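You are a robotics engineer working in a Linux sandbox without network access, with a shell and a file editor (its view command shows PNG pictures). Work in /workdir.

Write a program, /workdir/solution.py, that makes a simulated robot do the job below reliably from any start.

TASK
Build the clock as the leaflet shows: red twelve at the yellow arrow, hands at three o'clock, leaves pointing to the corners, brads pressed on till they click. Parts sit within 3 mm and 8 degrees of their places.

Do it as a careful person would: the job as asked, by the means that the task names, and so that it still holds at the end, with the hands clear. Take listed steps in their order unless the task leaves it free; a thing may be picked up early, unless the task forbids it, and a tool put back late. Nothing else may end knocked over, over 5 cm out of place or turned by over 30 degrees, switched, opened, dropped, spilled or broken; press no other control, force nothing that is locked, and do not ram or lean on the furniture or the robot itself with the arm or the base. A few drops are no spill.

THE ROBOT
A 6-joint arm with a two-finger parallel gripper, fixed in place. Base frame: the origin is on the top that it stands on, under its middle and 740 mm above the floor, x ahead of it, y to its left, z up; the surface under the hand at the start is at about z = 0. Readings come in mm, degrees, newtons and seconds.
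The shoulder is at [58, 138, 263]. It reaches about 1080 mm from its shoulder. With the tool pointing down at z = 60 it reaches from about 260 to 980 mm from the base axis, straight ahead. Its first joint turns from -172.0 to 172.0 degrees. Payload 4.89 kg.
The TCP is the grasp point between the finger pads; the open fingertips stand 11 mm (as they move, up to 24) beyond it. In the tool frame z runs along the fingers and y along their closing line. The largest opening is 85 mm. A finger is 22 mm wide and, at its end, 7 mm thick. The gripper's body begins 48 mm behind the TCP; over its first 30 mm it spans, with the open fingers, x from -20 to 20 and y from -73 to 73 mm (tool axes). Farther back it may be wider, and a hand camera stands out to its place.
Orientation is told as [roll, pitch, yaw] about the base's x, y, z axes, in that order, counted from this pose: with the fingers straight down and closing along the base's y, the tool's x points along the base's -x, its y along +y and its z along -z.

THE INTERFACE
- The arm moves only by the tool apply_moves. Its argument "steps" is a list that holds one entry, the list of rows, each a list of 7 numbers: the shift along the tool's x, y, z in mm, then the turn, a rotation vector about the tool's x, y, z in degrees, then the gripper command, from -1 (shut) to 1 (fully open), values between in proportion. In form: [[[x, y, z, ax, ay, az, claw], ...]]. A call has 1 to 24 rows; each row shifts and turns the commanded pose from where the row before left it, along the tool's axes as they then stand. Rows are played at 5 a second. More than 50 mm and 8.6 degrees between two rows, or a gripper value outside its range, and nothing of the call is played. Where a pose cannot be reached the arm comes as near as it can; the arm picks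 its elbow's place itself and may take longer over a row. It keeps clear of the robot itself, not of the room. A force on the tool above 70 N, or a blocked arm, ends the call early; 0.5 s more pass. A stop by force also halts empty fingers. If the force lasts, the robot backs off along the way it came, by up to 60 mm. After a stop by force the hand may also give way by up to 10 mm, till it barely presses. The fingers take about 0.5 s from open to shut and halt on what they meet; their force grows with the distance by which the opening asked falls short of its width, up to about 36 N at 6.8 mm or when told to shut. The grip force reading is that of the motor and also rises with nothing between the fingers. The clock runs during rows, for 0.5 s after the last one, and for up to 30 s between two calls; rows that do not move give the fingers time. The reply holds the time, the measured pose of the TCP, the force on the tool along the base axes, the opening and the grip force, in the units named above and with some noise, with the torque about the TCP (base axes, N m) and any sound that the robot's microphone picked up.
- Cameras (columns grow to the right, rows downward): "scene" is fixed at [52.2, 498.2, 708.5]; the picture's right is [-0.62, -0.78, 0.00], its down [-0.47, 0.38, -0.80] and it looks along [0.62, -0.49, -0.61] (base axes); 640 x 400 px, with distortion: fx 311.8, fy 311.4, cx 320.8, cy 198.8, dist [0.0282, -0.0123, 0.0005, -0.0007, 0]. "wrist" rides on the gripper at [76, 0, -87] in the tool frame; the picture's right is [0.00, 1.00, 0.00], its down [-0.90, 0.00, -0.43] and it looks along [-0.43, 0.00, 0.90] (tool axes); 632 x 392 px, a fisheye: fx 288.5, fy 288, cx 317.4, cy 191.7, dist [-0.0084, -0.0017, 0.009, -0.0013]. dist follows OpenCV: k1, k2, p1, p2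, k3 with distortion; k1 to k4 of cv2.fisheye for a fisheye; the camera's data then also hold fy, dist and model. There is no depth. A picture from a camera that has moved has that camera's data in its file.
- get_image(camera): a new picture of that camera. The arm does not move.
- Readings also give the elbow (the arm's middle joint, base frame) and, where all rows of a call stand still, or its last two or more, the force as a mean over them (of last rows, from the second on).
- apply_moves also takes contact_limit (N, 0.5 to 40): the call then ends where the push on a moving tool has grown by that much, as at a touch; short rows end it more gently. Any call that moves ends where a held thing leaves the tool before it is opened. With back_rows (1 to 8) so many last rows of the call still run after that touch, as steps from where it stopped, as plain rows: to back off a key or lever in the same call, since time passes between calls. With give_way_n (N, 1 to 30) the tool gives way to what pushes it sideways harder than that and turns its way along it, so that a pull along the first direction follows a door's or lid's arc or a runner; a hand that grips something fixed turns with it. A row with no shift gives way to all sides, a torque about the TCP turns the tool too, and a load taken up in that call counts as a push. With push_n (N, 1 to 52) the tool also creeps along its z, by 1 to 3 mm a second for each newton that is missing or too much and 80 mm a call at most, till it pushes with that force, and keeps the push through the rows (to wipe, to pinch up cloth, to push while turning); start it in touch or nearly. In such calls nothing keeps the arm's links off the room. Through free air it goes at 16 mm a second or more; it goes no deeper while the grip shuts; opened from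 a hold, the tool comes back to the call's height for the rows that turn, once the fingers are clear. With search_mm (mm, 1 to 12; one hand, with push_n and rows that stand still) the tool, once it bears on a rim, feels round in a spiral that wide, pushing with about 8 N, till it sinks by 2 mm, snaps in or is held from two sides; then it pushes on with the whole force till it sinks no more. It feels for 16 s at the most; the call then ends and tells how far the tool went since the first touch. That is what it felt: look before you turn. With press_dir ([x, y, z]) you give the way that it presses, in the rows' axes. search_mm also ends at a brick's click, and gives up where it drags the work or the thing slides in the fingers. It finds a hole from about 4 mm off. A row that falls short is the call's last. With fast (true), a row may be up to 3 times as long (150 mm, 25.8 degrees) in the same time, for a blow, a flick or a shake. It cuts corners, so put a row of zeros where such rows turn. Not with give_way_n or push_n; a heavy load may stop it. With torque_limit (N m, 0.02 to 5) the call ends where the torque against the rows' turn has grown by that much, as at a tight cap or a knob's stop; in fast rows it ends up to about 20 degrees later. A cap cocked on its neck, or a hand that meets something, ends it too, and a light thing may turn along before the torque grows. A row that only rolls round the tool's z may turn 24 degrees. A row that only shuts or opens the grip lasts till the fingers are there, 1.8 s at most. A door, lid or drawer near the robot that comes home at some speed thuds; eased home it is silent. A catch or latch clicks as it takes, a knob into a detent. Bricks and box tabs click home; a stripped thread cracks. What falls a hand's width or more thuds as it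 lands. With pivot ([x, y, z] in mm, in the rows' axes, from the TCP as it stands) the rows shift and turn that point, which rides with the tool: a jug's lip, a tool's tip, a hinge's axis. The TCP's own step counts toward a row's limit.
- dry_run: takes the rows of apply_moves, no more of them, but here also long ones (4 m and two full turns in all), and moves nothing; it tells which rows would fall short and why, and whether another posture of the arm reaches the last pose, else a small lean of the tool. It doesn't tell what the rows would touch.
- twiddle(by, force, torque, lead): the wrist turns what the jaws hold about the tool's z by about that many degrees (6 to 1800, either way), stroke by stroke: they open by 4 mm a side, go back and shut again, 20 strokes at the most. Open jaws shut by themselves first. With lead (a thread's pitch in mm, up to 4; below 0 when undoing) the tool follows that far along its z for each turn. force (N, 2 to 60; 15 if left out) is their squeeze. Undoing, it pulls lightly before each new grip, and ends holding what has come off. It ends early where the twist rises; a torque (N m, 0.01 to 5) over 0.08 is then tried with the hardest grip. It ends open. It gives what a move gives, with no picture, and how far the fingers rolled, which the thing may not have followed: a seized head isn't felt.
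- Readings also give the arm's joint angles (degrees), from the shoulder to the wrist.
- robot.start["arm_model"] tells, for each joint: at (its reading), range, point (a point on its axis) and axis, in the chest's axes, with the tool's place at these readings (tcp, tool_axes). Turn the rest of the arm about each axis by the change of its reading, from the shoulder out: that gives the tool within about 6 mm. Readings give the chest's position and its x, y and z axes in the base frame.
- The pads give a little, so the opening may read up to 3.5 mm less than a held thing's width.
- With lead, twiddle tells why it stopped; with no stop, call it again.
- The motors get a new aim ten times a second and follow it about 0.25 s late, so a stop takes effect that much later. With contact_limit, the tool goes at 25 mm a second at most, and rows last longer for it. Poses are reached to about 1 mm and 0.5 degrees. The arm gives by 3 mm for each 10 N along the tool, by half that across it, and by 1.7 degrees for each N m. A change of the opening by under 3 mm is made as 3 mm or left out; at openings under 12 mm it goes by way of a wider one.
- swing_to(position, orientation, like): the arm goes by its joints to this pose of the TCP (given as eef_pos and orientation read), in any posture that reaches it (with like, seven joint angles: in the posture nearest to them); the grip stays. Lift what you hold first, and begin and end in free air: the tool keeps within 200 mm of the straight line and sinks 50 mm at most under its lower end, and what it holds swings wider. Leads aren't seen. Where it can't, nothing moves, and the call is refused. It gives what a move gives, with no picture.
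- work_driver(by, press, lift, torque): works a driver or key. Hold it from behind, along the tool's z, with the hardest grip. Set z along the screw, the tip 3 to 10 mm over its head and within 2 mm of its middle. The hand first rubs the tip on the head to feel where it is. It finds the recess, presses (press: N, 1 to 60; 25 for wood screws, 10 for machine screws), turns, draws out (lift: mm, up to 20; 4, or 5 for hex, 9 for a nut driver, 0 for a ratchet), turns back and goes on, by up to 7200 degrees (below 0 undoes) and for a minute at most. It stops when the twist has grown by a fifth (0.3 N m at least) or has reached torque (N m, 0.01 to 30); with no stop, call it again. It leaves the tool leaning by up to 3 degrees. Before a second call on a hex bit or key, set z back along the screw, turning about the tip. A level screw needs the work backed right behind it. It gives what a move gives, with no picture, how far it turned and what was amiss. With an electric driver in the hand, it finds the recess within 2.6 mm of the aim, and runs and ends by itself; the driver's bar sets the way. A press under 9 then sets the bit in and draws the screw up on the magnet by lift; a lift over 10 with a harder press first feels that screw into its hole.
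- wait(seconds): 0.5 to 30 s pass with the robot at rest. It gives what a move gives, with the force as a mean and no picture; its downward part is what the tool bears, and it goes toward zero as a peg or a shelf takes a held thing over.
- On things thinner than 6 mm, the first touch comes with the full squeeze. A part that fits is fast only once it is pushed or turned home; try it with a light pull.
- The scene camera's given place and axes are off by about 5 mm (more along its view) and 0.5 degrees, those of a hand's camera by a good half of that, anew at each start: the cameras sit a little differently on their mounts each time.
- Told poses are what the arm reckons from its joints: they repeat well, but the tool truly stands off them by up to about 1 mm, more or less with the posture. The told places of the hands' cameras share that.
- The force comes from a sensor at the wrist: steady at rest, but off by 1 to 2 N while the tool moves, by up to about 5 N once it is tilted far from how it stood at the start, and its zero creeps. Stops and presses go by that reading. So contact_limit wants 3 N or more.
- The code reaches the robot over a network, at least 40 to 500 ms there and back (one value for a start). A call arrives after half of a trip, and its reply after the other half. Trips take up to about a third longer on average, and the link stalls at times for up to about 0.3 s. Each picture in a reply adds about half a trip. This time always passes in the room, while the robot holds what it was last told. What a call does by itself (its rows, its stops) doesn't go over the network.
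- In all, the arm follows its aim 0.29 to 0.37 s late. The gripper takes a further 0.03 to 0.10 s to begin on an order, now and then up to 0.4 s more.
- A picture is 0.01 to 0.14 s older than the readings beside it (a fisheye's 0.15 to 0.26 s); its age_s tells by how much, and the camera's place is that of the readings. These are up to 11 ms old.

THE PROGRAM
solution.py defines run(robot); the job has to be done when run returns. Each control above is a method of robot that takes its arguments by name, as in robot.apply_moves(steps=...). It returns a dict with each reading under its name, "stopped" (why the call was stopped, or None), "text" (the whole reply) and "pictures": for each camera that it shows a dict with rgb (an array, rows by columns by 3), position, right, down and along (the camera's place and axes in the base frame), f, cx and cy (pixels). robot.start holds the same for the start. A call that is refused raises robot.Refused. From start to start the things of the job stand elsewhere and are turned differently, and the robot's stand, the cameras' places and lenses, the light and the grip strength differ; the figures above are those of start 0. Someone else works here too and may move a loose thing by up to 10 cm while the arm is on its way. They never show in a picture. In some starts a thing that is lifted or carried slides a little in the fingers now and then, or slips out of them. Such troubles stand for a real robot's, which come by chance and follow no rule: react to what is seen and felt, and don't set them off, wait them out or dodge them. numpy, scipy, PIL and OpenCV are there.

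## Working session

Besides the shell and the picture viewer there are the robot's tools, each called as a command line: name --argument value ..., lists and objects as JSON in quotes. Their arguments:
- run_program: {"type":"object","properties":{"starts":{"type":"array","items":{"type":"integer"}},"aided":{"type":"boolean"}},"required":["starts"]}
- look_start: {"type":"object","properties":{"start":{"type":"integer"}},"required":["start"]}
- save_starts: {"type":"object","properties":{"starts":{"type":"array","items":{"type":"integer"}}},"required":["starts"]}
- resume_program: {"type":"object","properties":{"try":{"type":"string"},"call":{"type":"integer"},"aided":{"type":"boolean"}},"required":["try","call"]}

Start 0 reads:
time_s: 0.0
eef_pos: [498.6, 141.0, 279.6]
orientation: [-0.1, -0.1, 0.0]
force: [0.0, 0.0, 0.0]
ft_torque: [0.0, 0.0, 0.0]
opening: 85.3
finger_force: 0.0
joint angles: [0.9, -2.0, 0.0, 117.1, 115.3, 90.1, 0.9]
elbow: [44.8, 7.0, 688.2]
chest position: [0.2, 0.0, 262.8]
chest axes: [[1.0, 0.0, 0.0], [0.0, 1.0, 0.0], [0.0, 0.0, 1.0]]
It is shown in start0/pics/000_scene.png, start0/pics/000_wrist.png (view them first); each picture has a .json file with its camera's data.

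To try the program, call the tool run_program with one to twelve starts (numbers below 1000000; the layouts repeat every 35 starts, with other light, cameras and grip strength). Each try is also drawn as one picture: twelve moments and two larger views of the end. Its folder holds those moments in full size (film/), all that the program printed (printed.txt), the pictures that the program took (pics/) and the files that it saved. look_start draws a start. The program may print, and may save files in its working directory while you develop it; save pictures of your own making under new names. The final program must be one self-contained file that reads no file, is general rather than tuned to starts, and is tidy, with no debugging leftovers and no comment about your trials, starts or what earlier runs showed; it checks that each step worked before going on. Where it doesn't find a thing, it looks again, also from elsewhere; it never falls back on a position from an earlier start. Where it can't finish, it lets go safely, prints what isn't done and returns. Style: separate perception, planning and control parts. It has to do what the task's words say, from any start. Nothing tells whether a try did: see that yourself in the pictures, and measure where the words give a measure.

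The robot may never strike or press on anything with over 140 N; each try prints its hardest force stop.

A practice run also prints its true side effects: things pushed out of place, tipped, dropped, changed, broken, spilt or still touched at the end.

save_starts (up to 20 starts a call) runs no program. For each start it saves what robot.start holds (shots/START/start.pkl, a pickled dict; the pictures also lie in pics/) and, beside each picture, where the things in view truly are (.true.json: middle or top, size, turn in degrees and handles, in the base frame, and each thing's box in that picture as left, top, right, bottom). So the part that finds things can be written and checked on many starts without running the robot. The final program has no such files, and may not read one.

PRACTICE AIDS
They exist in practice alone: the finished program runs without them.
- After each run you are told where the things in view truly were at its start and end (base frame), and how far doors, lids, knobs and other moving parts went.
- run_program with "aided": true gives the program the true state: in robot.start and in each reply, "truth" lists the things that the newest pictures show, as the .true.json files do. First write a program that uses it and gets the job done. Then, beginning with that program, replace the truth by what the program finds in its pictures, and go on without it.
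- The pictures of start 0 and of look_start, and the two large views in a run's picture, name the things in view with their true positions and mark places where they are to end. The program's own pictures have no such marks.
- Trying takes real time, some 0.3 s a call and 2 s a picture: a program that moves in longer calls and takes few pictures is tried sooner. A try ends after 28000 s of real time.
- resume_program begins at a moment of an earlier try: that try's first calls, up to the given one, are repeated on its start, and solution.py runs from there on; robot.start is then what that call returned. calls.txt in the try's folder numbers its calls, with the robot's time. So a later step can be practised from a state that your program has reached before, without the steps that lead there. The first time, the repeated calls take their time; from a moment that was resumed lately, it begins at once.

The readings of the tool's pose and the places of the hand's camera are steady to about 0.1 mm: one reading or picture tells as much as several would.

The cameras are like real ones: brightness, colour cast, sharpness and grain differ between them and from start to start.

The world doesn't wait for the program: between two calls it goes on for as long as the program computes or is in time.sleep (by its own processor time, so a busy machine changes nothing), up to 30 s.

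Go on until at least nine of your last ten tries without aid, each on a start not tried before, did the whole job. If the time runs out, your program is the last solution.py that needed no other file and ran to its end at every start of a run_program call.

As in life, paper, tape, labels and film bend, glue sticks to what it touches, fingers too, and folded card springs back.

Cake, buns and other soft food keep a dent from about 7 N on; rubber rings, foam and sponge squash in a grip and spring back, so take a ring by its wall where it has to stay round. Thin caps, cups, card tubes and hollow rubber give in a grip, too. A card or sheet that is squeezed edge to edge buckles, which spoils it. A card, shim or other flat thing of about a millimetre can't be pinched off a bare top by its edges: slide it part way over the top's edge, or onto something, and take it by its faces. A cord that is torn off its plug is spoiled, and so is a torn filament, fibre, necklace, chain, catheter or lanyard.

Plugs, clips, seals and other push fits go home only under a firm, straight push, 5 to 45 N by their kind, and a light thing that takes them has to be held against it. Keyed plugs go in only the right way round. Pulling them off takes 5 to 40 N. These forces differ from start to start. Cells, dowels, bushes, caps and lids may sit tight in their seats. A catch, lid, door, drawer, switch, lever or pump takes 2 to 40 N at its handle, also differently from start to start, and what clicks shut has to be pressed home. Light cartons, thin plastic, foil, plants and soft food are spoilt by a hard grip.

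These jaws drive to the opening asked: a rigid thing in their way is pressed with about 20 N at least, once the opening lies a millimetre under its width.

```bash
cd /workdir; ls -laR . | head -50; cat start0/pics/*.json; nproc; free -g; python3 -c "import cv2, numpy, scipy; print(cv2.__version__, numpy.__version__, scipy.__version__)"
```

```text
.:
total 16
drwxr-xr-x  4 agent agent 4096 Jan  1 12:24 .
drwxr-xr-x 22 root  root  4096 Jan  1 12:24 ..
drwxr-xr-x  2 agent agent 4096 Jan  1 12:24 pics
drwxr-xr-x  3 agent agent 4096 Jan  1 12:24 start0

./pics:
total 8
drwxr-xr-x 2 agent agent 4096 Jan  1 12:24 .
drwxr-xr-x 4 agent agent 4096 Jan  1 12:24 ..

./start0:
total 12
drwxr-xr-x 3 agent agent 4096 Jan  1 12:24 .
drwxr-xr-x 4 agent agent 4096 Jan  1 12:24 ..
drwxr-xr-x 2 agent agent 4096 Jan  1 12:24 pics

./start0/pics:
total 740
drwxr-xr-x 2 agent agent   4096 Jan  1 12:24 .
drwxr-xr-x 3 agent agent   4096 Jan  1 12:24 ..
-rw-r--r-- 1 agent agent    270 Jan  1  1970 000_scene.json
-rw-r--r-- 1 agent agent 322356 Jan  1  1970 000_scene.png
-rw-r--r-- 1 agent agent    270 Jan  1  1970 000_wrist.json
-rw-r--r-- 1 agent agent 414664 Jan  1  1970 000_wrist.png
{"position": [52.2, 498.2, 708.5], "right": [-0.6207, -0.784, 0.0], "down": [-0.4746, 0.3757, -0.796], "along": [0.6241, -0.4941, -0.6053], "f": 311.8, "cx": 320.8, "cy": 198.8, "fy": 311.4, "dist": [0.0282, -0.0123, 0.0005, -0.0007, 0], "model": "radial", "age_s": 0.1}{"position": [421.0, 140.9, 365.8], "right": [0.0022, 1.0, -0.0011], "down": [0.9016, -0.0014, 0.4327], "along": [0.4327, -0.002, -0.9016], "f": 288.5, "cx": 317.4, "cy": 191.7, "fy": 288.0, "dist": [-0.0084, -0.0017, 0.009, -0.0013], "model": "fisheye", "age_s": 0.245}2
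               total        used        free      shared  buff/cache   available
Mem:               3           0           3           0           0           3
Swap:              0           0           0
4.12.0 2.3.5 1.16.1
```

View /workdir/start0/pics/000_scene.png

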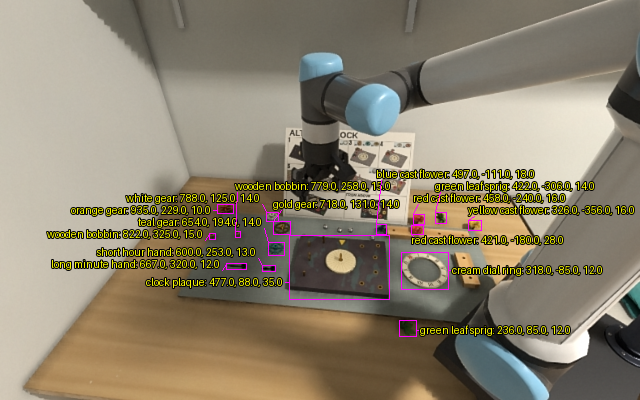

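View /workdir/start0/pics/000_wrist.png

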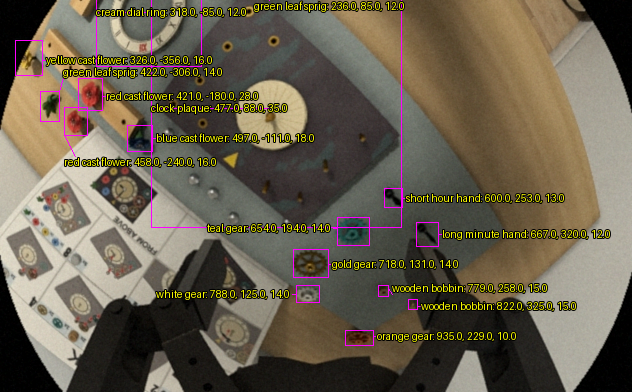

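save_starts --starts '[0,1,2,3,4,5,6,7,8,9,10,11,12,13,14,15,16,17,18,19]'

```text
shots/0: start.pkl, pics/000_scene.true.json, pics/000_wrist.true.json
shots/1: start.pkl, pics/000_scene.true.json, pics/000_wrist.true.json
shots/2: start.pkl, pics/000_scene.true.json, pics/000_wrist.true.json
shots/3: start.pkl, pics/000_scene.true.json, pics/000_wrist.true.json
shots/4: start.pkl, pics/000_scene.true.json, pics/000_wrist.true.json
shots/5: start.pkl, pics/000_scene.true.json, pics/000_wrist.true.json
shots/6: start.pkl, pics/000_scene.true.json, pics/000_wrist.true.json
shots/7: start.pkl, pics/000_scene.true.json, pics/000_wrist.true.json
shots/8: start.pkl, pics/000_scene.true.json, pics/000_wrist.true.json
shots/9: start.pkl, pics/000_scene.true.json, pics/000_wrist.true.json
shots/10: start.pkl, pics/000_scene.true.json, pics/000_wrist.true.json
shots/11: start.pkl, pics/000_scene.true.json, pics/000_wrist.true.json
shots/12: start.pkl, pics/000_scene.true.json, pics/000_wrist.true.json
shots/13: start.pkl, pics/000_scene.true.json, pics/000_wrist.true.json
shots/14: start.pkl, pics/000_scene.true.json, pics/000_wrist.true.json
shots/15: start.pkl, pics/000_scene.true.json, pics/000_wrist.true.json
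shots/16: start.pkl, pics/000_scene.true.json, pics/000_wrist.true.json
shots/17: start.pkl, pics/000_scene.true.json, pics/000_wrist.true.json
shots/18: start.pkl, pics/000_scene.true.json, pics/000_wrist.true.json
shots/19: start.pkl, pics/000_scene.true.json, pics/000_wrist.true.json
```

```bash
cd /workdir; ls -R shots | head -30; ls pics | head; for f in shots/0/pics/*.true.json shots/0/*.true.json; do echo $f; cat $f; echo; done
```

```text
shots:
0
1
10
11
12
13
14
15
16
17
18
19
2
3
4
5
6
7
8
9

shots/0:
pics
start.pkl

shots/0/pics:
000_scene.json
000_scene.png
000_scene.true.json
shots/0/pics/000_scene.true.json
{"time_s": 0.0, "things": [{"name": "clock plaque", "centre": [477.0, 88.0, 35.0], "size": [260.0, 190.0, 54.0], "yaw": -135.0, "tilt": 0, "foot_top_z": [8.0, 63.0], "box": [289, 235, 389, 299]}, {"name": "cream dial ring", "centre": [318.0, -85.0, 12.0], "size": [124.0, 124.0, 8.0], "yaw": -95.0, "tilt": 0, "foot_top_z": [8.0, 16.0], "box": [401, 252, 448, 289]}, {"name": "short hour hand", "centre": [600.0, 253.0, 13.0], "size": [14.0, 41.0, 9.0], "yaw": -45.0, "tilt": 0, "foot_top_z": [8.0, 17.0], "box": [262, 265, 275, 271]}, {"name": "long minute hand", "centre": [667.0, 320.0, 12.0], "size": [14.0, 60.0, 9.0], "yaw": -45.0, "tilt": 0, "foot_top_z": [8.0, 17.0], "box": [226, 263, 246, 269]}, {"name": "gold gear", "centre": [718.0, 131.0, 14.0], "size": [55.0, 55.0, 12.0], "yaw": -135.0, "tilt": 0, "foot_top_z": [8.0, 20.0], "box": [273, 221, 290, 234]}, {"name": "teal gear", "centre": [654.0, 194.0, 14.0], "size": [47.0, 47.0, 12.0], "yaw": -135.0, "tilt": 0, "foot_top_z": [8.0, 20.0], "box": [268, 242, 284, 255]}, {"name": "orange gear", "centre": [935.0, 229.0, 10.0], "size": [57.0, 57.0, 12.0], "yaw": -53.0, "tilt": 9, "foot_top_z": [-1.0, 22.0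], "box": [217, 204, 233, 213]}, {"name": "wooden bobbin", "centre": [822.0, 325.0, 15.0], "size": [16.0, 16.0, 13.0], "yaw": -94.0, "tilt": 0, "foot_top_z": [8.0, 21.0], "box": [209, 233, 215, 239]}, {"name": "white gear", "centre": [788.0, 125.0, 14.0], "size": [39.0, 39.0, 12.0], "yaw": -36.0, "tilt": 0, "foot_top_z": [8.0, 20.0], "box": [266, 212, 278, 221]}, {"name": "wooden bobbin", "centre": [779.0, 258.0, 15.0], "size": [16.0, 16.0, 13.0], "yaw": -85.0, "tilt": 0, "foot_top_z": [8.0, 21.0], "box": [235, 231, 240, 237]}, {"name": "red cast flower", "centre": [421.0, -180.0, 28.0], "size": [35.0, 35.0, 32.0], "yaw": -135.0, "tilt": 0, "foot_top_z": [12.0, 44.0], "box": [411, 225, 423, 234]}, {"name": "yellow cast flower", "centre": [326.0, -356.0, 16.0], "size": [35.0, 35.0, 32.0], "yaw": -49.0, "tilt": 0, "foot_top_z": [0.0, 32.0], "box": [468, 220, 481, 230]}, {"name": "red cast flower", "centre": [458.0, -240.0, 16.0], "size": [35.0, 35.0, 32.0], "yaw": -134.0, "tilt": 0, "foot_top_z": [0.0, 32.0], "box": [413, 214, 424, 224]}, {"name": "blue cast flower", "centre": [497.0, -111.0, 18.0], "size": [35.0, 35.0, 32.0], "yaw": -89.0, "tilt": 55, "foot_top_z": [-8.0, 45.0], "box": [376, 224, 386, 234]}, {"name": "green leaf sprig", "centre": [236.0, 85.0, 12.0], "size": [34.0, 44.0, 28.0], "yaw": -71.0, "tilt": 172, "foot_top_z": [-4.0, 29.0], "box": [399, 320, 416, 336]}, {"name": "green leaf sprig", "centre": [422.0, -306.0, 14.0], "size": [34.0, 44.0, 28.0], "yaw": 5.0, "tilt": 90, "foot_top_z": [-11.0, 40.0], "box": [435, 212, 446, 223]}]}
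shots/0/pics/000_wrist.true.json
{"time_s": 0.0, "things": [{"name": "clock plaque", "centre": [477.0, 88.0, 35.0], "size": [260.0, 190.0, 54.0], "yaw": -135.0, "tilt": 0, "foot_top_z": [8.0, 63.0], "box": [151, -11, 401, 227]}, {"name": "cream dial ring", "centre": [318.0, -85.0, 12.0], "size": [124.0, 124.0, 8.0], "yaw": -95.0, "tilt": 0, "foot_top_z": [8.0, 16.0], "box": [96, -46, 201, 66]}, {"name": "short hour hand", "centre": [600.0, 253.0, 13.0], "size": [14.0, 41.0, 9.0], "yaw": -45.0, "tilt": 0, "foot_top_z": [8.0, 17.0], "box": [384, 188, 402, 207]}, {"name": "long minute hand", "centre": [667.0, 320.0, 12.0], "size": [14.0, 60.0, 9.0], "yaw": -45.0, "tilt": 0, "foot_top_z": [8.0, 17.0], "box": [416, 222, 438, 246]}, {"name": "gold gear", "centre": [718.0, 131.0, 14.0], "size": [55.0, 55.0, 12.0], "yaw": -135.0, "tilt": 0, "foot_top_z": [8.0, 20.0], "box": [293, 249, 328, 277]}, {"name": "teal gear", "centre": [654.0, 194.0, 14.0], "size": [47.0, 47.0, 12.0], "yaw": -135.0, "tilt": 0, "foot_top_z": [8.0, 20.0], "box": [337, 217, 369, 245]}, {"name": "orange gear", "centre": [935.0, 229.0, 10.0], "size": [57.0, 57.0, 12.0], "yaw": -53.0, "tilt": 9, "foot_top_z": [-1.0, 22.0], "box": [345, 330, 373, 345]}, {"name": "wooden bobbin", "centre": [822.0, 325.0, 15.0], "size": [16.0, 16.0, 13.0], "yaw": -94.0, "tilt": 0, "foot_top_z": [8.0, 21.0], "box": [408, 299, 417, 309]}, {"name": "white gear", "centre": [788.0, 125.0, 14.0], "size": [39.0, 39.0, 12.0], "yaw": -36.0, "tilt": 0, "foot_top_z": [8.0, 20.0], "box": [296, 285, 319, 302]}, {"name": "wooden bobbin", "centre": [779.0, 258.0, 15.0], "size": [16.0, 16.0, 13.0], "yaw": -85.0, "tilt": 0, "foot_top_z": [8.0, 21.0], "box": [378, 285, 388, 296]}, {"name": "red cast flower", "centre": [421.0, -180.0, 28.0], "size":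 [35.0, 35.0, 32.0], "yaw": -135.0, "tilt": 0, "foot_top_z": [12.0, 44.0], "box": [78, 78, 102, 110]}, {"name": "yellow cast flower", "centre": [326.0, -356.0, 16.0], "size": [35.0, 35.0, 32.0], "yaw": -49.0, "tilt": 0, "foot_top_z": [0.0, 32.0], "box": [15, 40, 42, 75]}, {"name": "red cast flower", "centre": [458.0, -240.0, 16.0], "size": [35.0, 35.0, 32.0], "yaw": -134.0, "tilt": 0, "foot_top_z": [0.0, 32.0], "box": [64, 107, 87, 135]}, {"name": "blue cast flower", "centre": [497.0, -111.0, 18.0], "size": [35.0, 35.0, 32.0], "yaw": -89.0, "tilt": 55, "foot_top_z": [-8.0, 45.0], "box": [127, 125, 152, 151]}, {"name": "green leaf sprig", "centre": [236.0, 85.0, 12.0], "size": [34.0, 44.0, 28.0], "yaw": -71.0, "tilt": 172, "foot_top_z": [-4.0, 29.0], "box": [254, -78, 285, -49]}, {"name": "green leaf sprig", "centre": [422.0, -306.0, 14.0], "size": [34.0, 44.0, 28.0], "yaw": 5.0, "tilt": 90, "foot_top_z": [-11.0, 40.0], "box": [40, 91, 59, 121]}]}
shots/0/*.true.json
cat: 'shots/0/*.true.json': No such file or directory
```

```bash
cd /workdir; ls shots/0/pics; python3 -c "
import pickle
s=pickle.load(open('shots/0/start.pkl','rb'))
for k,v in s.items():
    if k=='pictures':
        for c,p in v.items(): print(c,{a:(b if a!='rgb' else b.shape) for a,b in p.items()})
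    else: print(k,':',v)
"
mkdir -p v; python3 -c "
import cv2,numpy as np
a=cv2.imread('shots/0/pics/000_scene.png');b=cv2.imread('shots/0/pics/000_wrist.png')
cv2.imwrite('v/a.png',cv2.resize(a[110:350,170:520],None,fx=4,fy=4,interpolation=cv2.INTER_CUBIC))
cv2.imwrite('v/b.png',cv2.resize(b,None,fx=2.4,fy=2.4,interpolation=cv2.INTER_CUBIC))
"
```

```text
000_scene.json
000_scene.png
000_scene.true.json
000_wrist.json
000_wrist.png
000_wrist.true.json
stopped : None
text : time_s: 0.0
eef_pos: [498.6, 141.0, 279.6]
orientation: [-0.1, -0.1, 0.0]
force: [0.0, 0.0, 0.0]
ft_torque: [0.0, 0.0, 0.0]
opening: 85.3
finger_force: 0.0
joint angles: [0.9, -2.0, 0.0, 117.1, 115.3, 90.1, 0.9]
elbow: [44.8, 7.0, 688.2]
chest position: [0.2, 0.0, 262.8]
chest axes: [[1.0, 0.0, 0.0], [0.0, 1.0, 0.0], [0.0, 0.0, 1.0]]
time_s : 0.0
eef_pos : [498.6, 141.0, 279.6]
orientation : [-0.1, -0.1, 0.0]
force : [0.0, 0.0, 0.0]
ft_torque : [0.0, 0.0, 0.0]
opening : 85.3
finger_force : 0.0
joint angles : [0.9, -2.0, 0.0, 117.1, 115.3, 90.1, 0.9]
elbow : [44.8, 7.0, 688.2]
chest position : [0.2, 0.0, 262.8]
chest axes : [[1.0, 0.0, 0.0], [0.0, 1.0, 0.0], [0.0, 0.0, 1.0]]
scene {'position': array([ 52.2, 498.2, 708.5]), 'right': array([-0.6207, -0.784 ,  0.    ]), 'down': array([-0.4746,  0.3757, -0.796 ]), 'along': array([ 0.6241, -0.4941, -0.6053]), 'f': 311.8, 'cx': 320.8, 'cy': 198.8, 'fy': 311.4, 'dist': array([ 0.0282, -0.0123,  0.0005, -0.0007,  0.    ]), 'model': 'radial', 'age_s': 0.1, 'rgb': (400, 640, 3)}
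wrist {'position': array([421. , 140.9, 365.8]), 'right': array([ 0.0022,  1.    , -0.0011]), 'down': array([ 0.9016, -0.0014,  0.4327]), 'along': array([ 0.4327, -0.002 , -0.9016]), 'f': 288.5, 'cx': 317.4, 'cy': 191.7, 'fy': 288.0, 'dist': array([-0.0084, -0.0017,  0.009 , -0.0013]), 'model': 'fisheye', 'age_s': 0.245, 'rgb': (392, 632, 3)}
arm_model : {'at': [0.94, -2.01, 0.0, 117.12, 115.26, 90.08, 0.95], 'range': [[-170.0, 170.0], [-95.0, 112.0], [0.0, 0.0], [2.0, 164.0], [-66.0, 273.0], [-170.0, 170.0], [-175.0, 175.0]], 'point': [[60.0, 0.0, 0.0], [57.7, 138.0, 0.0], [57.7, 138.0, 0.0], [45.0, 6.8, 424.8], [399.9, 12.6, 258.4], [397.8, 139.6, 258.4], [498.0, 141.1, 158.7]], 'axis': [[0.0, 0.0, 1.0], [-0.0165, 0.9999, 0.0], [0.0, 0.0, 0.0], [-0.0165, 0.9999, 0.0], [0.0165, -0.9999, 0.0], [-0.9999, -0.0165, -0.0025], [0.0025, -0.0014, -1.0]], 'slides': [False, False, False, False, False, False, False], 'tcp': [498.4, 140.9, 16.6], 'tool_axes': [[-1.0, 0.0001, -0.0025], [0.0001, 1.0, -0.0014], [0.0025, -0.0014, -1.0]]}
```

View /workdir/v/a.png

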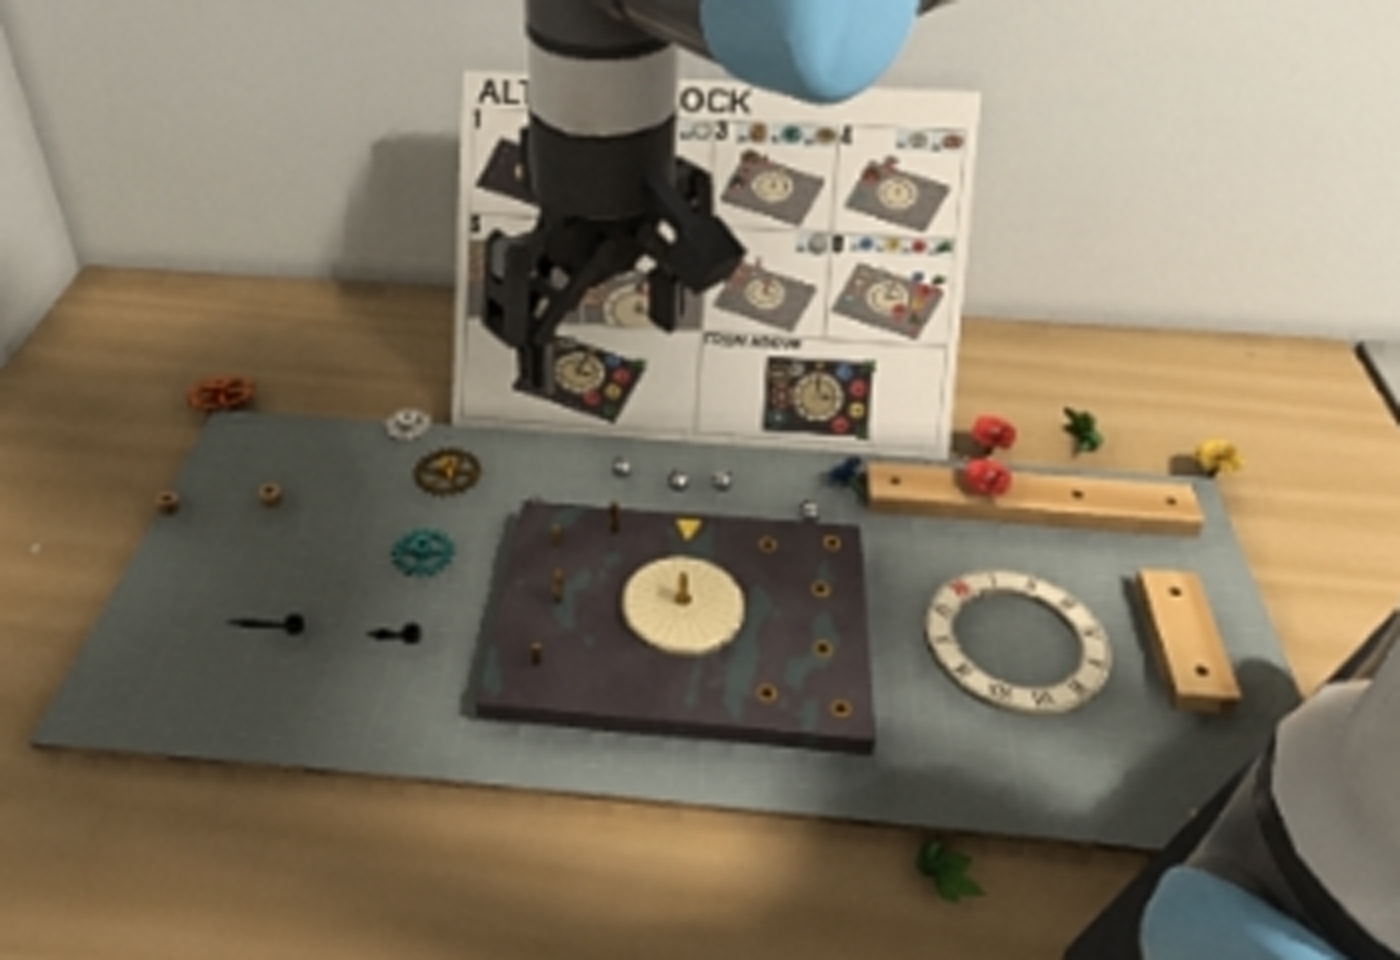

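View /workdir/v/b.png

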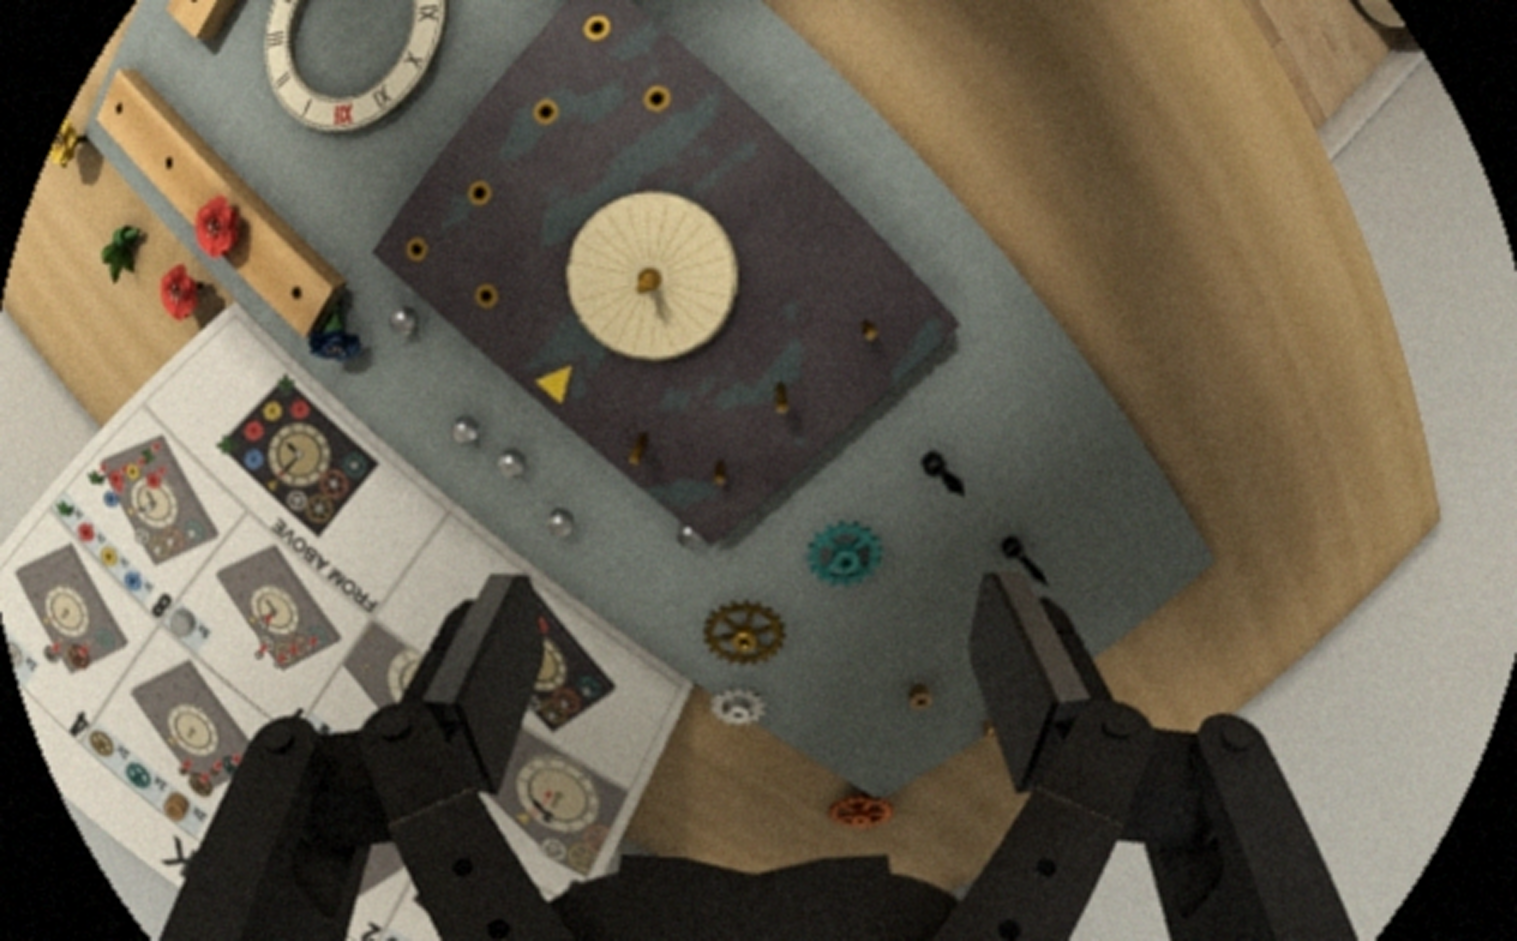

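```bash
cd /workdir; python3 -c "
import cv2,numpy as np
for k in range(0,20,4):
    ims=[cv2.resize(cv2.imread(f'shots/{i}/pics/000_scene.png'),None,fx=1.4,fy=1.4,interpolation=cv2.INTER_CUBIC) for i in range(k,k+4)]
    cv2.imwrite(f'v/s{k}.png',np.vstack([np.hstack(ims[:2]),np.hstack(ims[2:])]))
import json
for i in range(1,6):
    print('---',i)
    seen=set()
    for c in ['scene','wrist']:
      for t in json.load(open(f'shots/{i}/pics/000_{c}.true.json'))['things']:
        key=(t['name'],tuple(t['centre']))
        if key in seen: continue
        seen.add(key)
        print(t['name'],t['centre'],t['size'],t['yaw'],t['tilt'],t['foot_top_z'],{k:v for k,v in t.items() if k not in ['name','centre','size','yaw','tilt','foot_top_z','box']})
"
```

```text
--- 1
clock plaque [442.0, 53.0, 35.0] [260.0, 190.0, 54.0] -135.0 0 [8.0, 63.0] {}
cream dial ring [283.0, -120.0, 12.0] [124.0, 124.0, 8.0] -95.0 0 [8.0, 16.0] {}
short hour hand [565.0, 218.0, 13.0] [14.0, 41.0, 9.0] -45.0 0 [8.0, 17.0] {}
long minute hand [631.0, 285.0, 12.0] [14.0, 60.0, 9.0] -45.0 0 [8.0, 17.0] {}
gold gear [680.0, 97.0, 14.0] [55.0, 55.0, 12.0] -37.0 0 [8.0, 20.0] {}
teal gear [618.0, 190.0, 14.0] [47.0, 47.0, 12.0] 21.0 0 [8.0, 20.0] {}
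orange gear [820.0, 286.0, 12.0] [57.0, 57.0, 12.0] 50.0 12 [0.0, 24.0] {}
wooden bobbin [692.0, 199.0, 15.0] [16.0, 16.0, 13.0] 73.0 0 [8.0, 21.0] {}
white gear [894.0, 204.0, 10.0] [39.0, 39.0, 12.0] 61.0 14 [-1.0, 22.0] {}
wooden bobbin [745.0, 211.0, 15.0] [16.0, 16.0, 13.0] -124.0 0 [8.0, 21.0] {}
red cast flower [392.0, -312.0, 16.0] [35.0, 35.0, 32.0] 77.0 0 [0.0, 32.0] {}
yellow cast flower [351.0, -364.0, 16.0] [35.0, 35.0, 32.0] -29.0 0 [0.0, 32.0] {}
red cast flower [336.0, -265.0, 28.0] [35.0, 35.0, 32.0] -135.0 0 [12.0, 44.0] {}
blue cast flower [435.0, -166.0, 28.0] [35.0, 35.0, 32.0] -135.0 0 [12.0, 44.0] {}
green leaf sprig [173.0, -193.0, 26.0] [34.0, 44.0, 28.0] 135.0 0 [12.0, 40.0] {}
green leaf sprig [160.0, -299.0, 14.0] [34.0, 44.0, 28.0] -65.0 90 [-11.0, 40.0] {}
--- 2
clock plaque [442.0, 53.0, 35.0] [260.0, 190.0, 54.0] -135.0 0 [8.0, 63.0] {}
cream dial ring [283.0, -120.0, 12.0] [124.0, 124.0, 8.0] -95.0 0 [8.0, 16.0] {}
short hour hand [565.0, 218.0, 13.0] [14.0, 41.0, 9.0] -45.0 0 [8.0, 17.0] {}
long minute hand [632.0, 285.0, 12.0] [14.0, 60.0, 9.0] -45.0 0 [8.0, 17.0] {}
gold gear [682.0, 95.0, 14.0] [55.0, 55.0, 12.0] -135.0 0 [8.0, 20.0] {}
teal gear [619.0, 159.0, 14.0] [47.0, 47.0, 12.0] -135.0 0 [8.0, 20.0] {}
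orange gear [801.0, 92.0, 10.0] [57.0, 57.0, 12.0] 66.0 9 [-1.0, 22.0] {}
wooden bobbin [725.0, 176.0, 15.0] [16.0, 16.0, 13.0] -49.0 0 [8.0, 21.0] {}
white gear [822.0, 240.0, 14.0] [39.0, 39.0, 12.0] -67.0 0 [8.0, 20.0] {}
wooden bobbin [740.0, 231.0, 15.0] [16.0, 16.0, 13.0] 14.0 0 [8.0, 21.0] {}
red cast flower [385.0, -216.0, 28.0] [35.0, 35.0, 32.0] -135.0 0 [12.0, 44.0] {}
yellow cast flower [323.0, -377.0, 16.0] [35.0, 35.0, 32.0] 35.0 0 [0.0, 32.0] {}
red cast flower [354.0, -309.0, 24.0] [35.0, 35.0, 32.0] 159.0 0 [8.0, 40.0] {}
blue cast flower [435.0, -166.0, 28.0] [35.0, 35.0, 32.0] -135.0 0 [12.0, 44.0] {}
green leaf sprig [173.0, -193.0, 26.0] [34.0, 44.0, 28.0] 135.0 0 [12.0, 40.0] {}
green leaf sprig [223.0, -243.0, 26.0] [34.0, 44.0, 28.0] 135.0 0 [12.0, 40.0] {}
--- 3
clock plaque [443.0, 61.0, 35.0] [260.0, 190.0, 54.0] -134.0 0 [8.0, 63.0] {}
cream dial ring [286.0, -113.0, 12.0] [124.0, 124.0, 8.0] -94.0 0 [8.0, 16.0] {}
short hour hand [564.0, 228.0, 13.0] [14.0, 41.0, 9.0] -44.0 0 [8.0, 17.0] {}
long minute hand [631.0, 295.0, 12.0] [14.0, 60.0, 9.0] -44.0 0 [8.0, 17.0] {}
gold gear [685.0, 122.0, 14.0] [55.0, 55.0, 12.0] 131.0 0 [8.0, 20.0] {}
teal gear [619.0, 169.0, 14.0] [47.0, 47.0, 12.0] -134.0 0 [8.0, 20.0] {}
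orange gear [801.0, 167.0, 14.0] [57.0, 57.0, 12.0] 83.0 0 [8.0, 20.0] {}
wooden bobbin [742.0, 103.0, 15.0] [16.0, 16.0, 13.0] -138.0 0 [8.0, 21.0] {}
white gear [780.0, 301.0, 14.0] [39.0, 39.0, 12.0] -142.0 0 [8.0, 20.0] {}
wooden bobbin [836.0, 250.0, 15.0] [16.0, 16.0, 13.0] 107.0 0 [8.0, 21.0] {}
red cast flower [291.0, -306.0, 28.0] [35.0, 35.0, 32.0] -135.0 0 [12.0, 44.0] {}
yellow cast flower [411.0, -266.0, 16.0] [35.0, 35.0, 32.0] 136.0 0 [0.0, 32.0] {}
red cast flower [390.0, -328.0, 16.0] [35.0, 35.0, 32.0] -158.0 0 [0.0, 32.0] {}
blue cast flower [438.0, -158.0, 28.0] [35.0, 35.0, 32.0] -134.0 0 [12.0, 44.0] {}
green leaf sprig [177.0, -187.0, 26.0] [34.0, 44.0, 28.0] 136.0 0 [12.0, 40.0] {}
green leaf sprig [227.0, -236.0, 26.0] [34.0, 44.0, 28.0] 136.0 0 [12.0, 40.0] {}
--- 4
clock plaque [442.0, 53.0, 35.0] [260.0, 190.0, 54.0] -135.0 0 [8.0, 63.0] {}
cream dial ring [283.0, -120.0, 12.0] [124.0, 124.0, 8.0] -95.0 0 [8.0, 16.0] {}
short hour hand [565.0, 218.0, 13.0] [14.0, 41.0, 9.0] -45.0 0 [8.0, 17.0] {}
long minute hand [632.0, 285.0, 12.0] [14.0, 60.0, 9.0] -45.0 0 [8.0, 17.0] {}
gold gear [693.0, 109.0, 14.0] [55.0, 55.0, 12.0] -34.0 0 [8.0, 20.0] {}
teal gear [588.0, 167.0, 14.0] [47.0, 47.0, 12.0] -38.0 0 [8.0, 20.0] {}
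orange gear [766.0, 225.0, 14.0] [57.0, 57.0, 12.0] 53.0 0 [8.0, 20.0] {}
wooden bobbin [782.0, 112.0, 15.0] [16.0, 16.0, 13.0] -98.0 0 [8.0, 21.0] {}
white gear [876.0, 234.0, 10.0] [39.0, 39.0, 12.0] -94.0 14 [-2.0, 23.0] {}
wooden bobbin [800.0, 286.0, 15.0] [16.0, 16.0, 13.0] 138.0 0 [8.0, 21.0] {}
red cast flower [385.0, -216.0, 28.0] [35.0, 35.0, 32.0] -135.0 0 [12.0, 44.0] {}
yellow cast flower [253.0, -369.0, 16.0] [35.0, 35.0, 32.0] 126.0 0 [0.0, 32.0] {}
red cast flower [353.0, -336.0, 16.0] [35.0, 35.0, 32.0] 80.0 0 [0.0, 32.0] {}
blue cast flower [450.0, -130.0, 24.0] [35.0, 35.0, 32.0] 167.0 0 [8.0, 40.0] {}
green leaf sprig [173.0, -193.0, 26.0] [34.0, 44.0, 28.0] 135.0 0 [12.0, 40.0] {}
green leaf sprig [215.0, -271.0, 19.0] [34.0, 44.0, 28.0] 107.0 67 [-8.0, 47.0] {}
--- 5
clock plaque [442.0, 53.0, 35.0] [260.0, 190.0, 54.0] -135.0 0 [8.0, 63.0] {}
cream dial ring [283.0, -120.0, 12.0] [124.0, 124.0, 8.0] -95.0 0 [8.0, 16.0] {}
short hour hand [565.0, 218.0, 13.0] [14.0, 41.0, 9.0] -45.0 0 [8.0, 17.0] {}
long minute hand [631.0, 285.0, 12.0] [14.0, 60.0, 9.0] -45.0 0 [8.0, 17.0] {}
gold gear [682.0, 95.0, 14.0] [55.0, 55.0, 12.0] -135.0 0 [8.0, 20.0] {}
teal gear [610.0, 147.0, 14.0] [47.0, 47.0, 12.0] -55.0 0 [8.0, 20.0] {}
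orange gear [779.0, 153.0, 14.0] [57.0, 57.0, 12.0] 36.0 0 [8.0, 20.0] {}
wooden bobbin [765.0, 344.0, 7.0] [16.0, 16.0, 13.0] -43.0 90 [-3.0, 18.0] {}
white gear [878.0, 163.0, 6.0] [39.0, 39.0, 12.0] -150.0 0 [0.0, 12.0] {}
wooden bobbin [725.0, 98.0, 15.0] [16.0, 16.0, 13.0] 142.0 0 [8.0, 21.0] {}
red cast flower [385.0, -216.0, 28.0] [35.0, 35.0, 32.0] -135.0 0 [12.0, 44.0] {}
yellow cast flower [264.0, -341.0, 24.0] [35.0, 35.0, 32.0] 88.0 0 [8.0, 40.0] {}
red cast flower [381.0, -341.0, 16.0] [35.0, 35.0, 32.0] 171.0 180 [0.0, 32.0] {}
blue cast flower [435.0, -166.0, 28.0] [35.0, 35.0, 32.0] -135.0 0 [12.0, 44.0] {}
green leaf sprig [173.0, -193.0, 26.0] [34.0, 44.0, 28.0] 135.0 0 [12.0, 40.0] {}
green leaf sprig [212.0, -294.0, 22.0] [34.0, 44.0, 28.0] -44.0 90 [-4.0, 48.0] {}
```

View /workdir/v/s0.png

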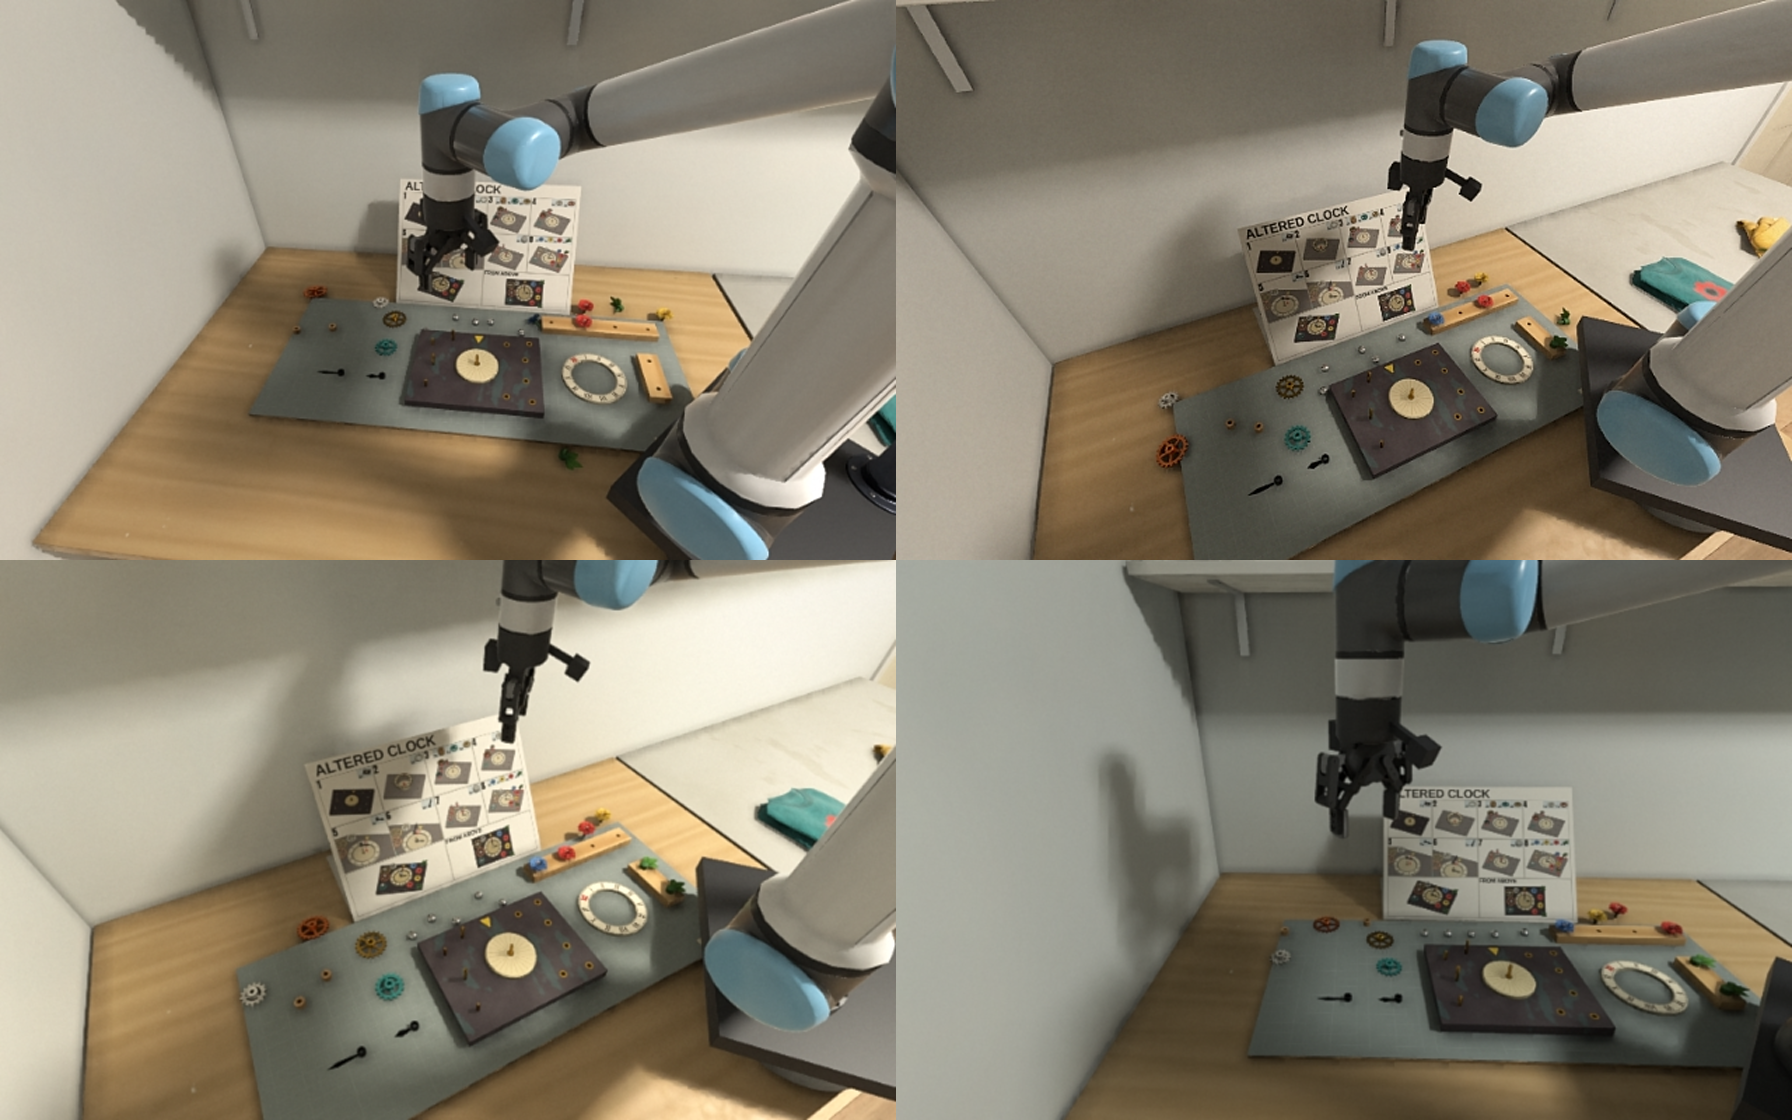

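View /workdir/v/s4.png

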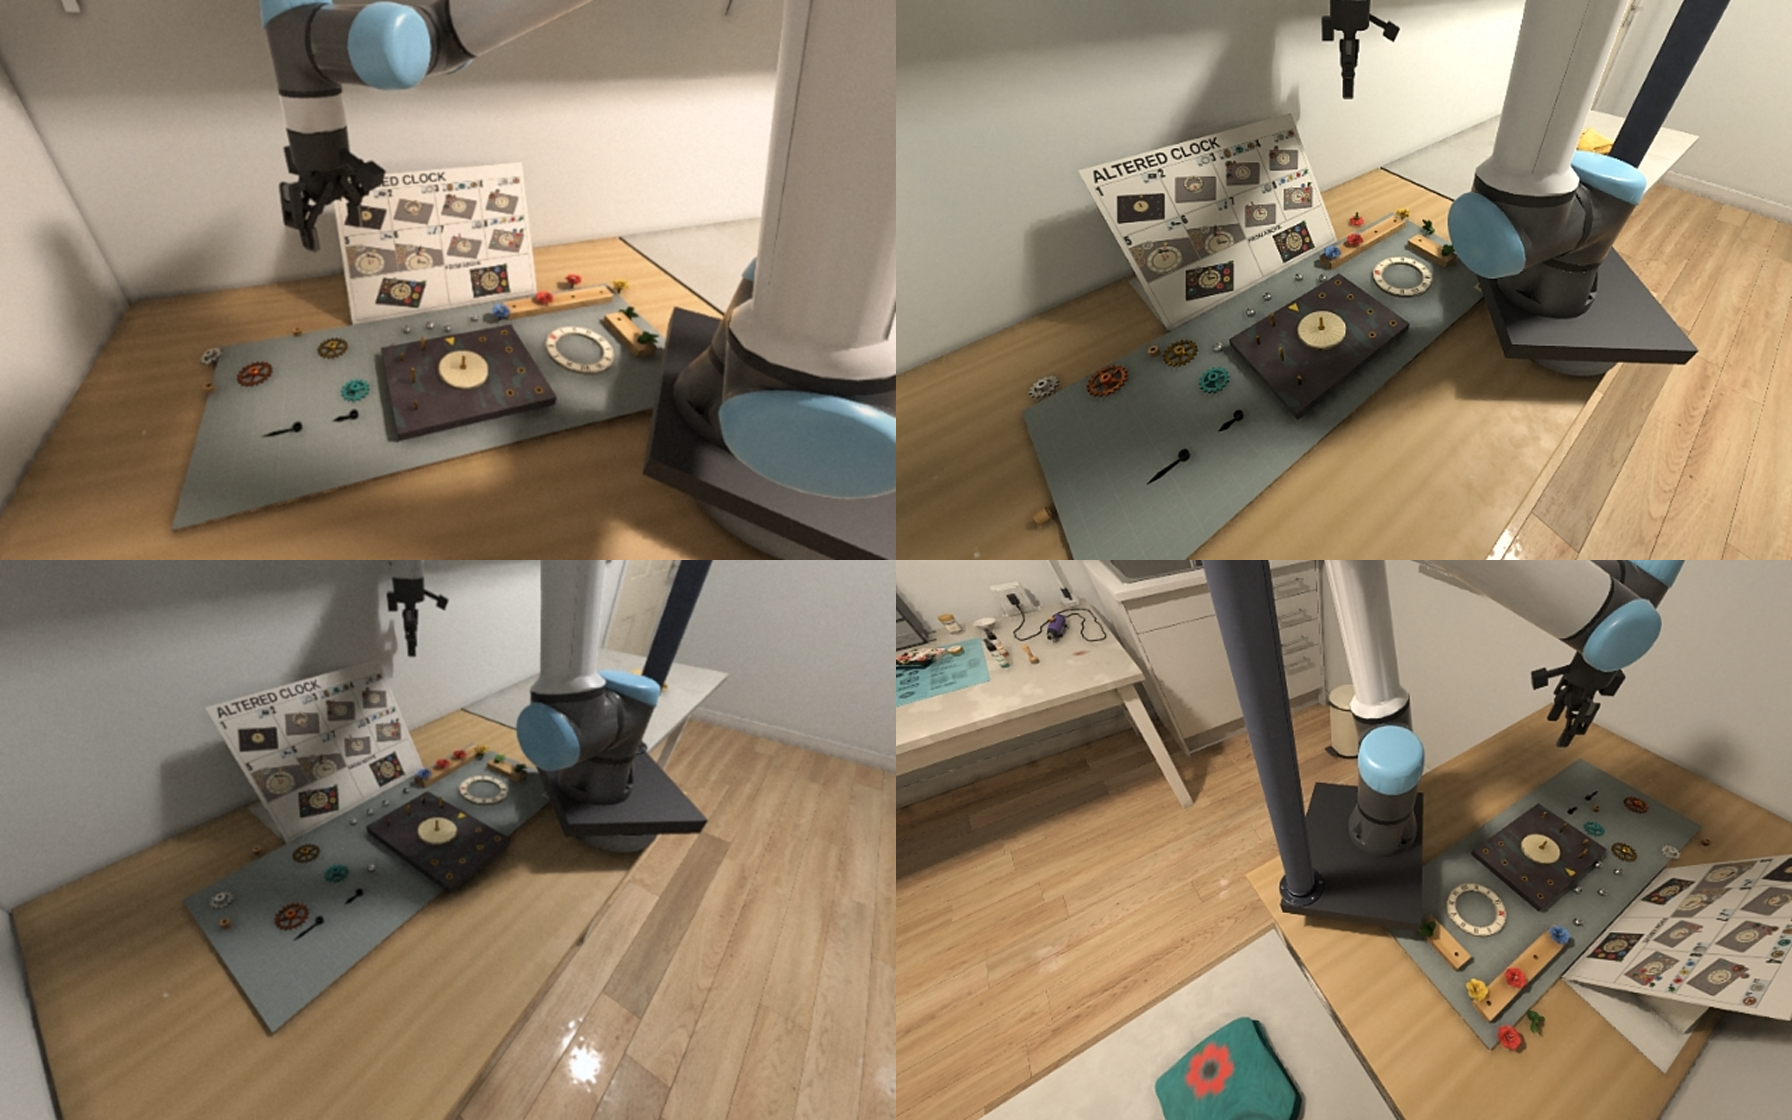

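save_starts --starts '[20,21,22,23,24,25,26,27,28,29,30,31,32,33,34,35,36,37,38,39]'

```text
shots/20: start.pkl, pics/000_scene.true.json, pics/000_wrist.true.json
shots/21: start.pkl, pics/000_scene.true.json, pics/000_wrist.true.json
shots/22: start.pkl, pics/000_scene.true.json, pics/000_wrist.true.json
shots/23: start.pkl, pics/000_scene.true.json, pics/000_wrist.true.json
shots/24: start.pkl, pics/000_scene.true.json, pics/000_wrist.true.json
shots/25: start.pkl, pics/000_scene.true.json, pics/000_wrist.true.json
shots/26: start.pkl, pics/000_scene.true.json, pics/000_wrist.true.json
shots/27: start.pkl, pics/000_scene.true.json, pics/000_wrist.true.json
shots/28: start.pkl, pics/000_scene.true.json, pics/000_wrist.true.json
shots/29: start.pkl, pics/000_scene.true.json, pics/000_wrist.true.json
shots/30: start.pkl, pics/000_scene.true.json, pics/000_wrist.true.json
shots/31: start.pkl, pics/000_scene.true.json, pics/000_wrist.true.json
shots/32: start.pkl, pics/000_scene.true.json, pics/000_wrist.true.json
shots/33: start.pkl, pics/000_scene.true.json, pics/000_wrist.true.json
shots/34: start.pkl, pics/000_scene.true.json, pics/000_wrist.true.json
shots/35: start.pkl, pics/000_scene.true.json, pics/000_wrist.true.json
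shots/36: start.pkl, pics/000_scene.true.json, pics/000_wrist.true.json
shots/37: start.pkl, pics/000_scene.true.json, pics/000_wrist.true.json
shots/38: start.pkl, pics/000_scene.true.json, pics/000_wrist.true.json
shots/39: start.pkl, pics/000_scene.true.json, pics/000_wrist.true.json
```

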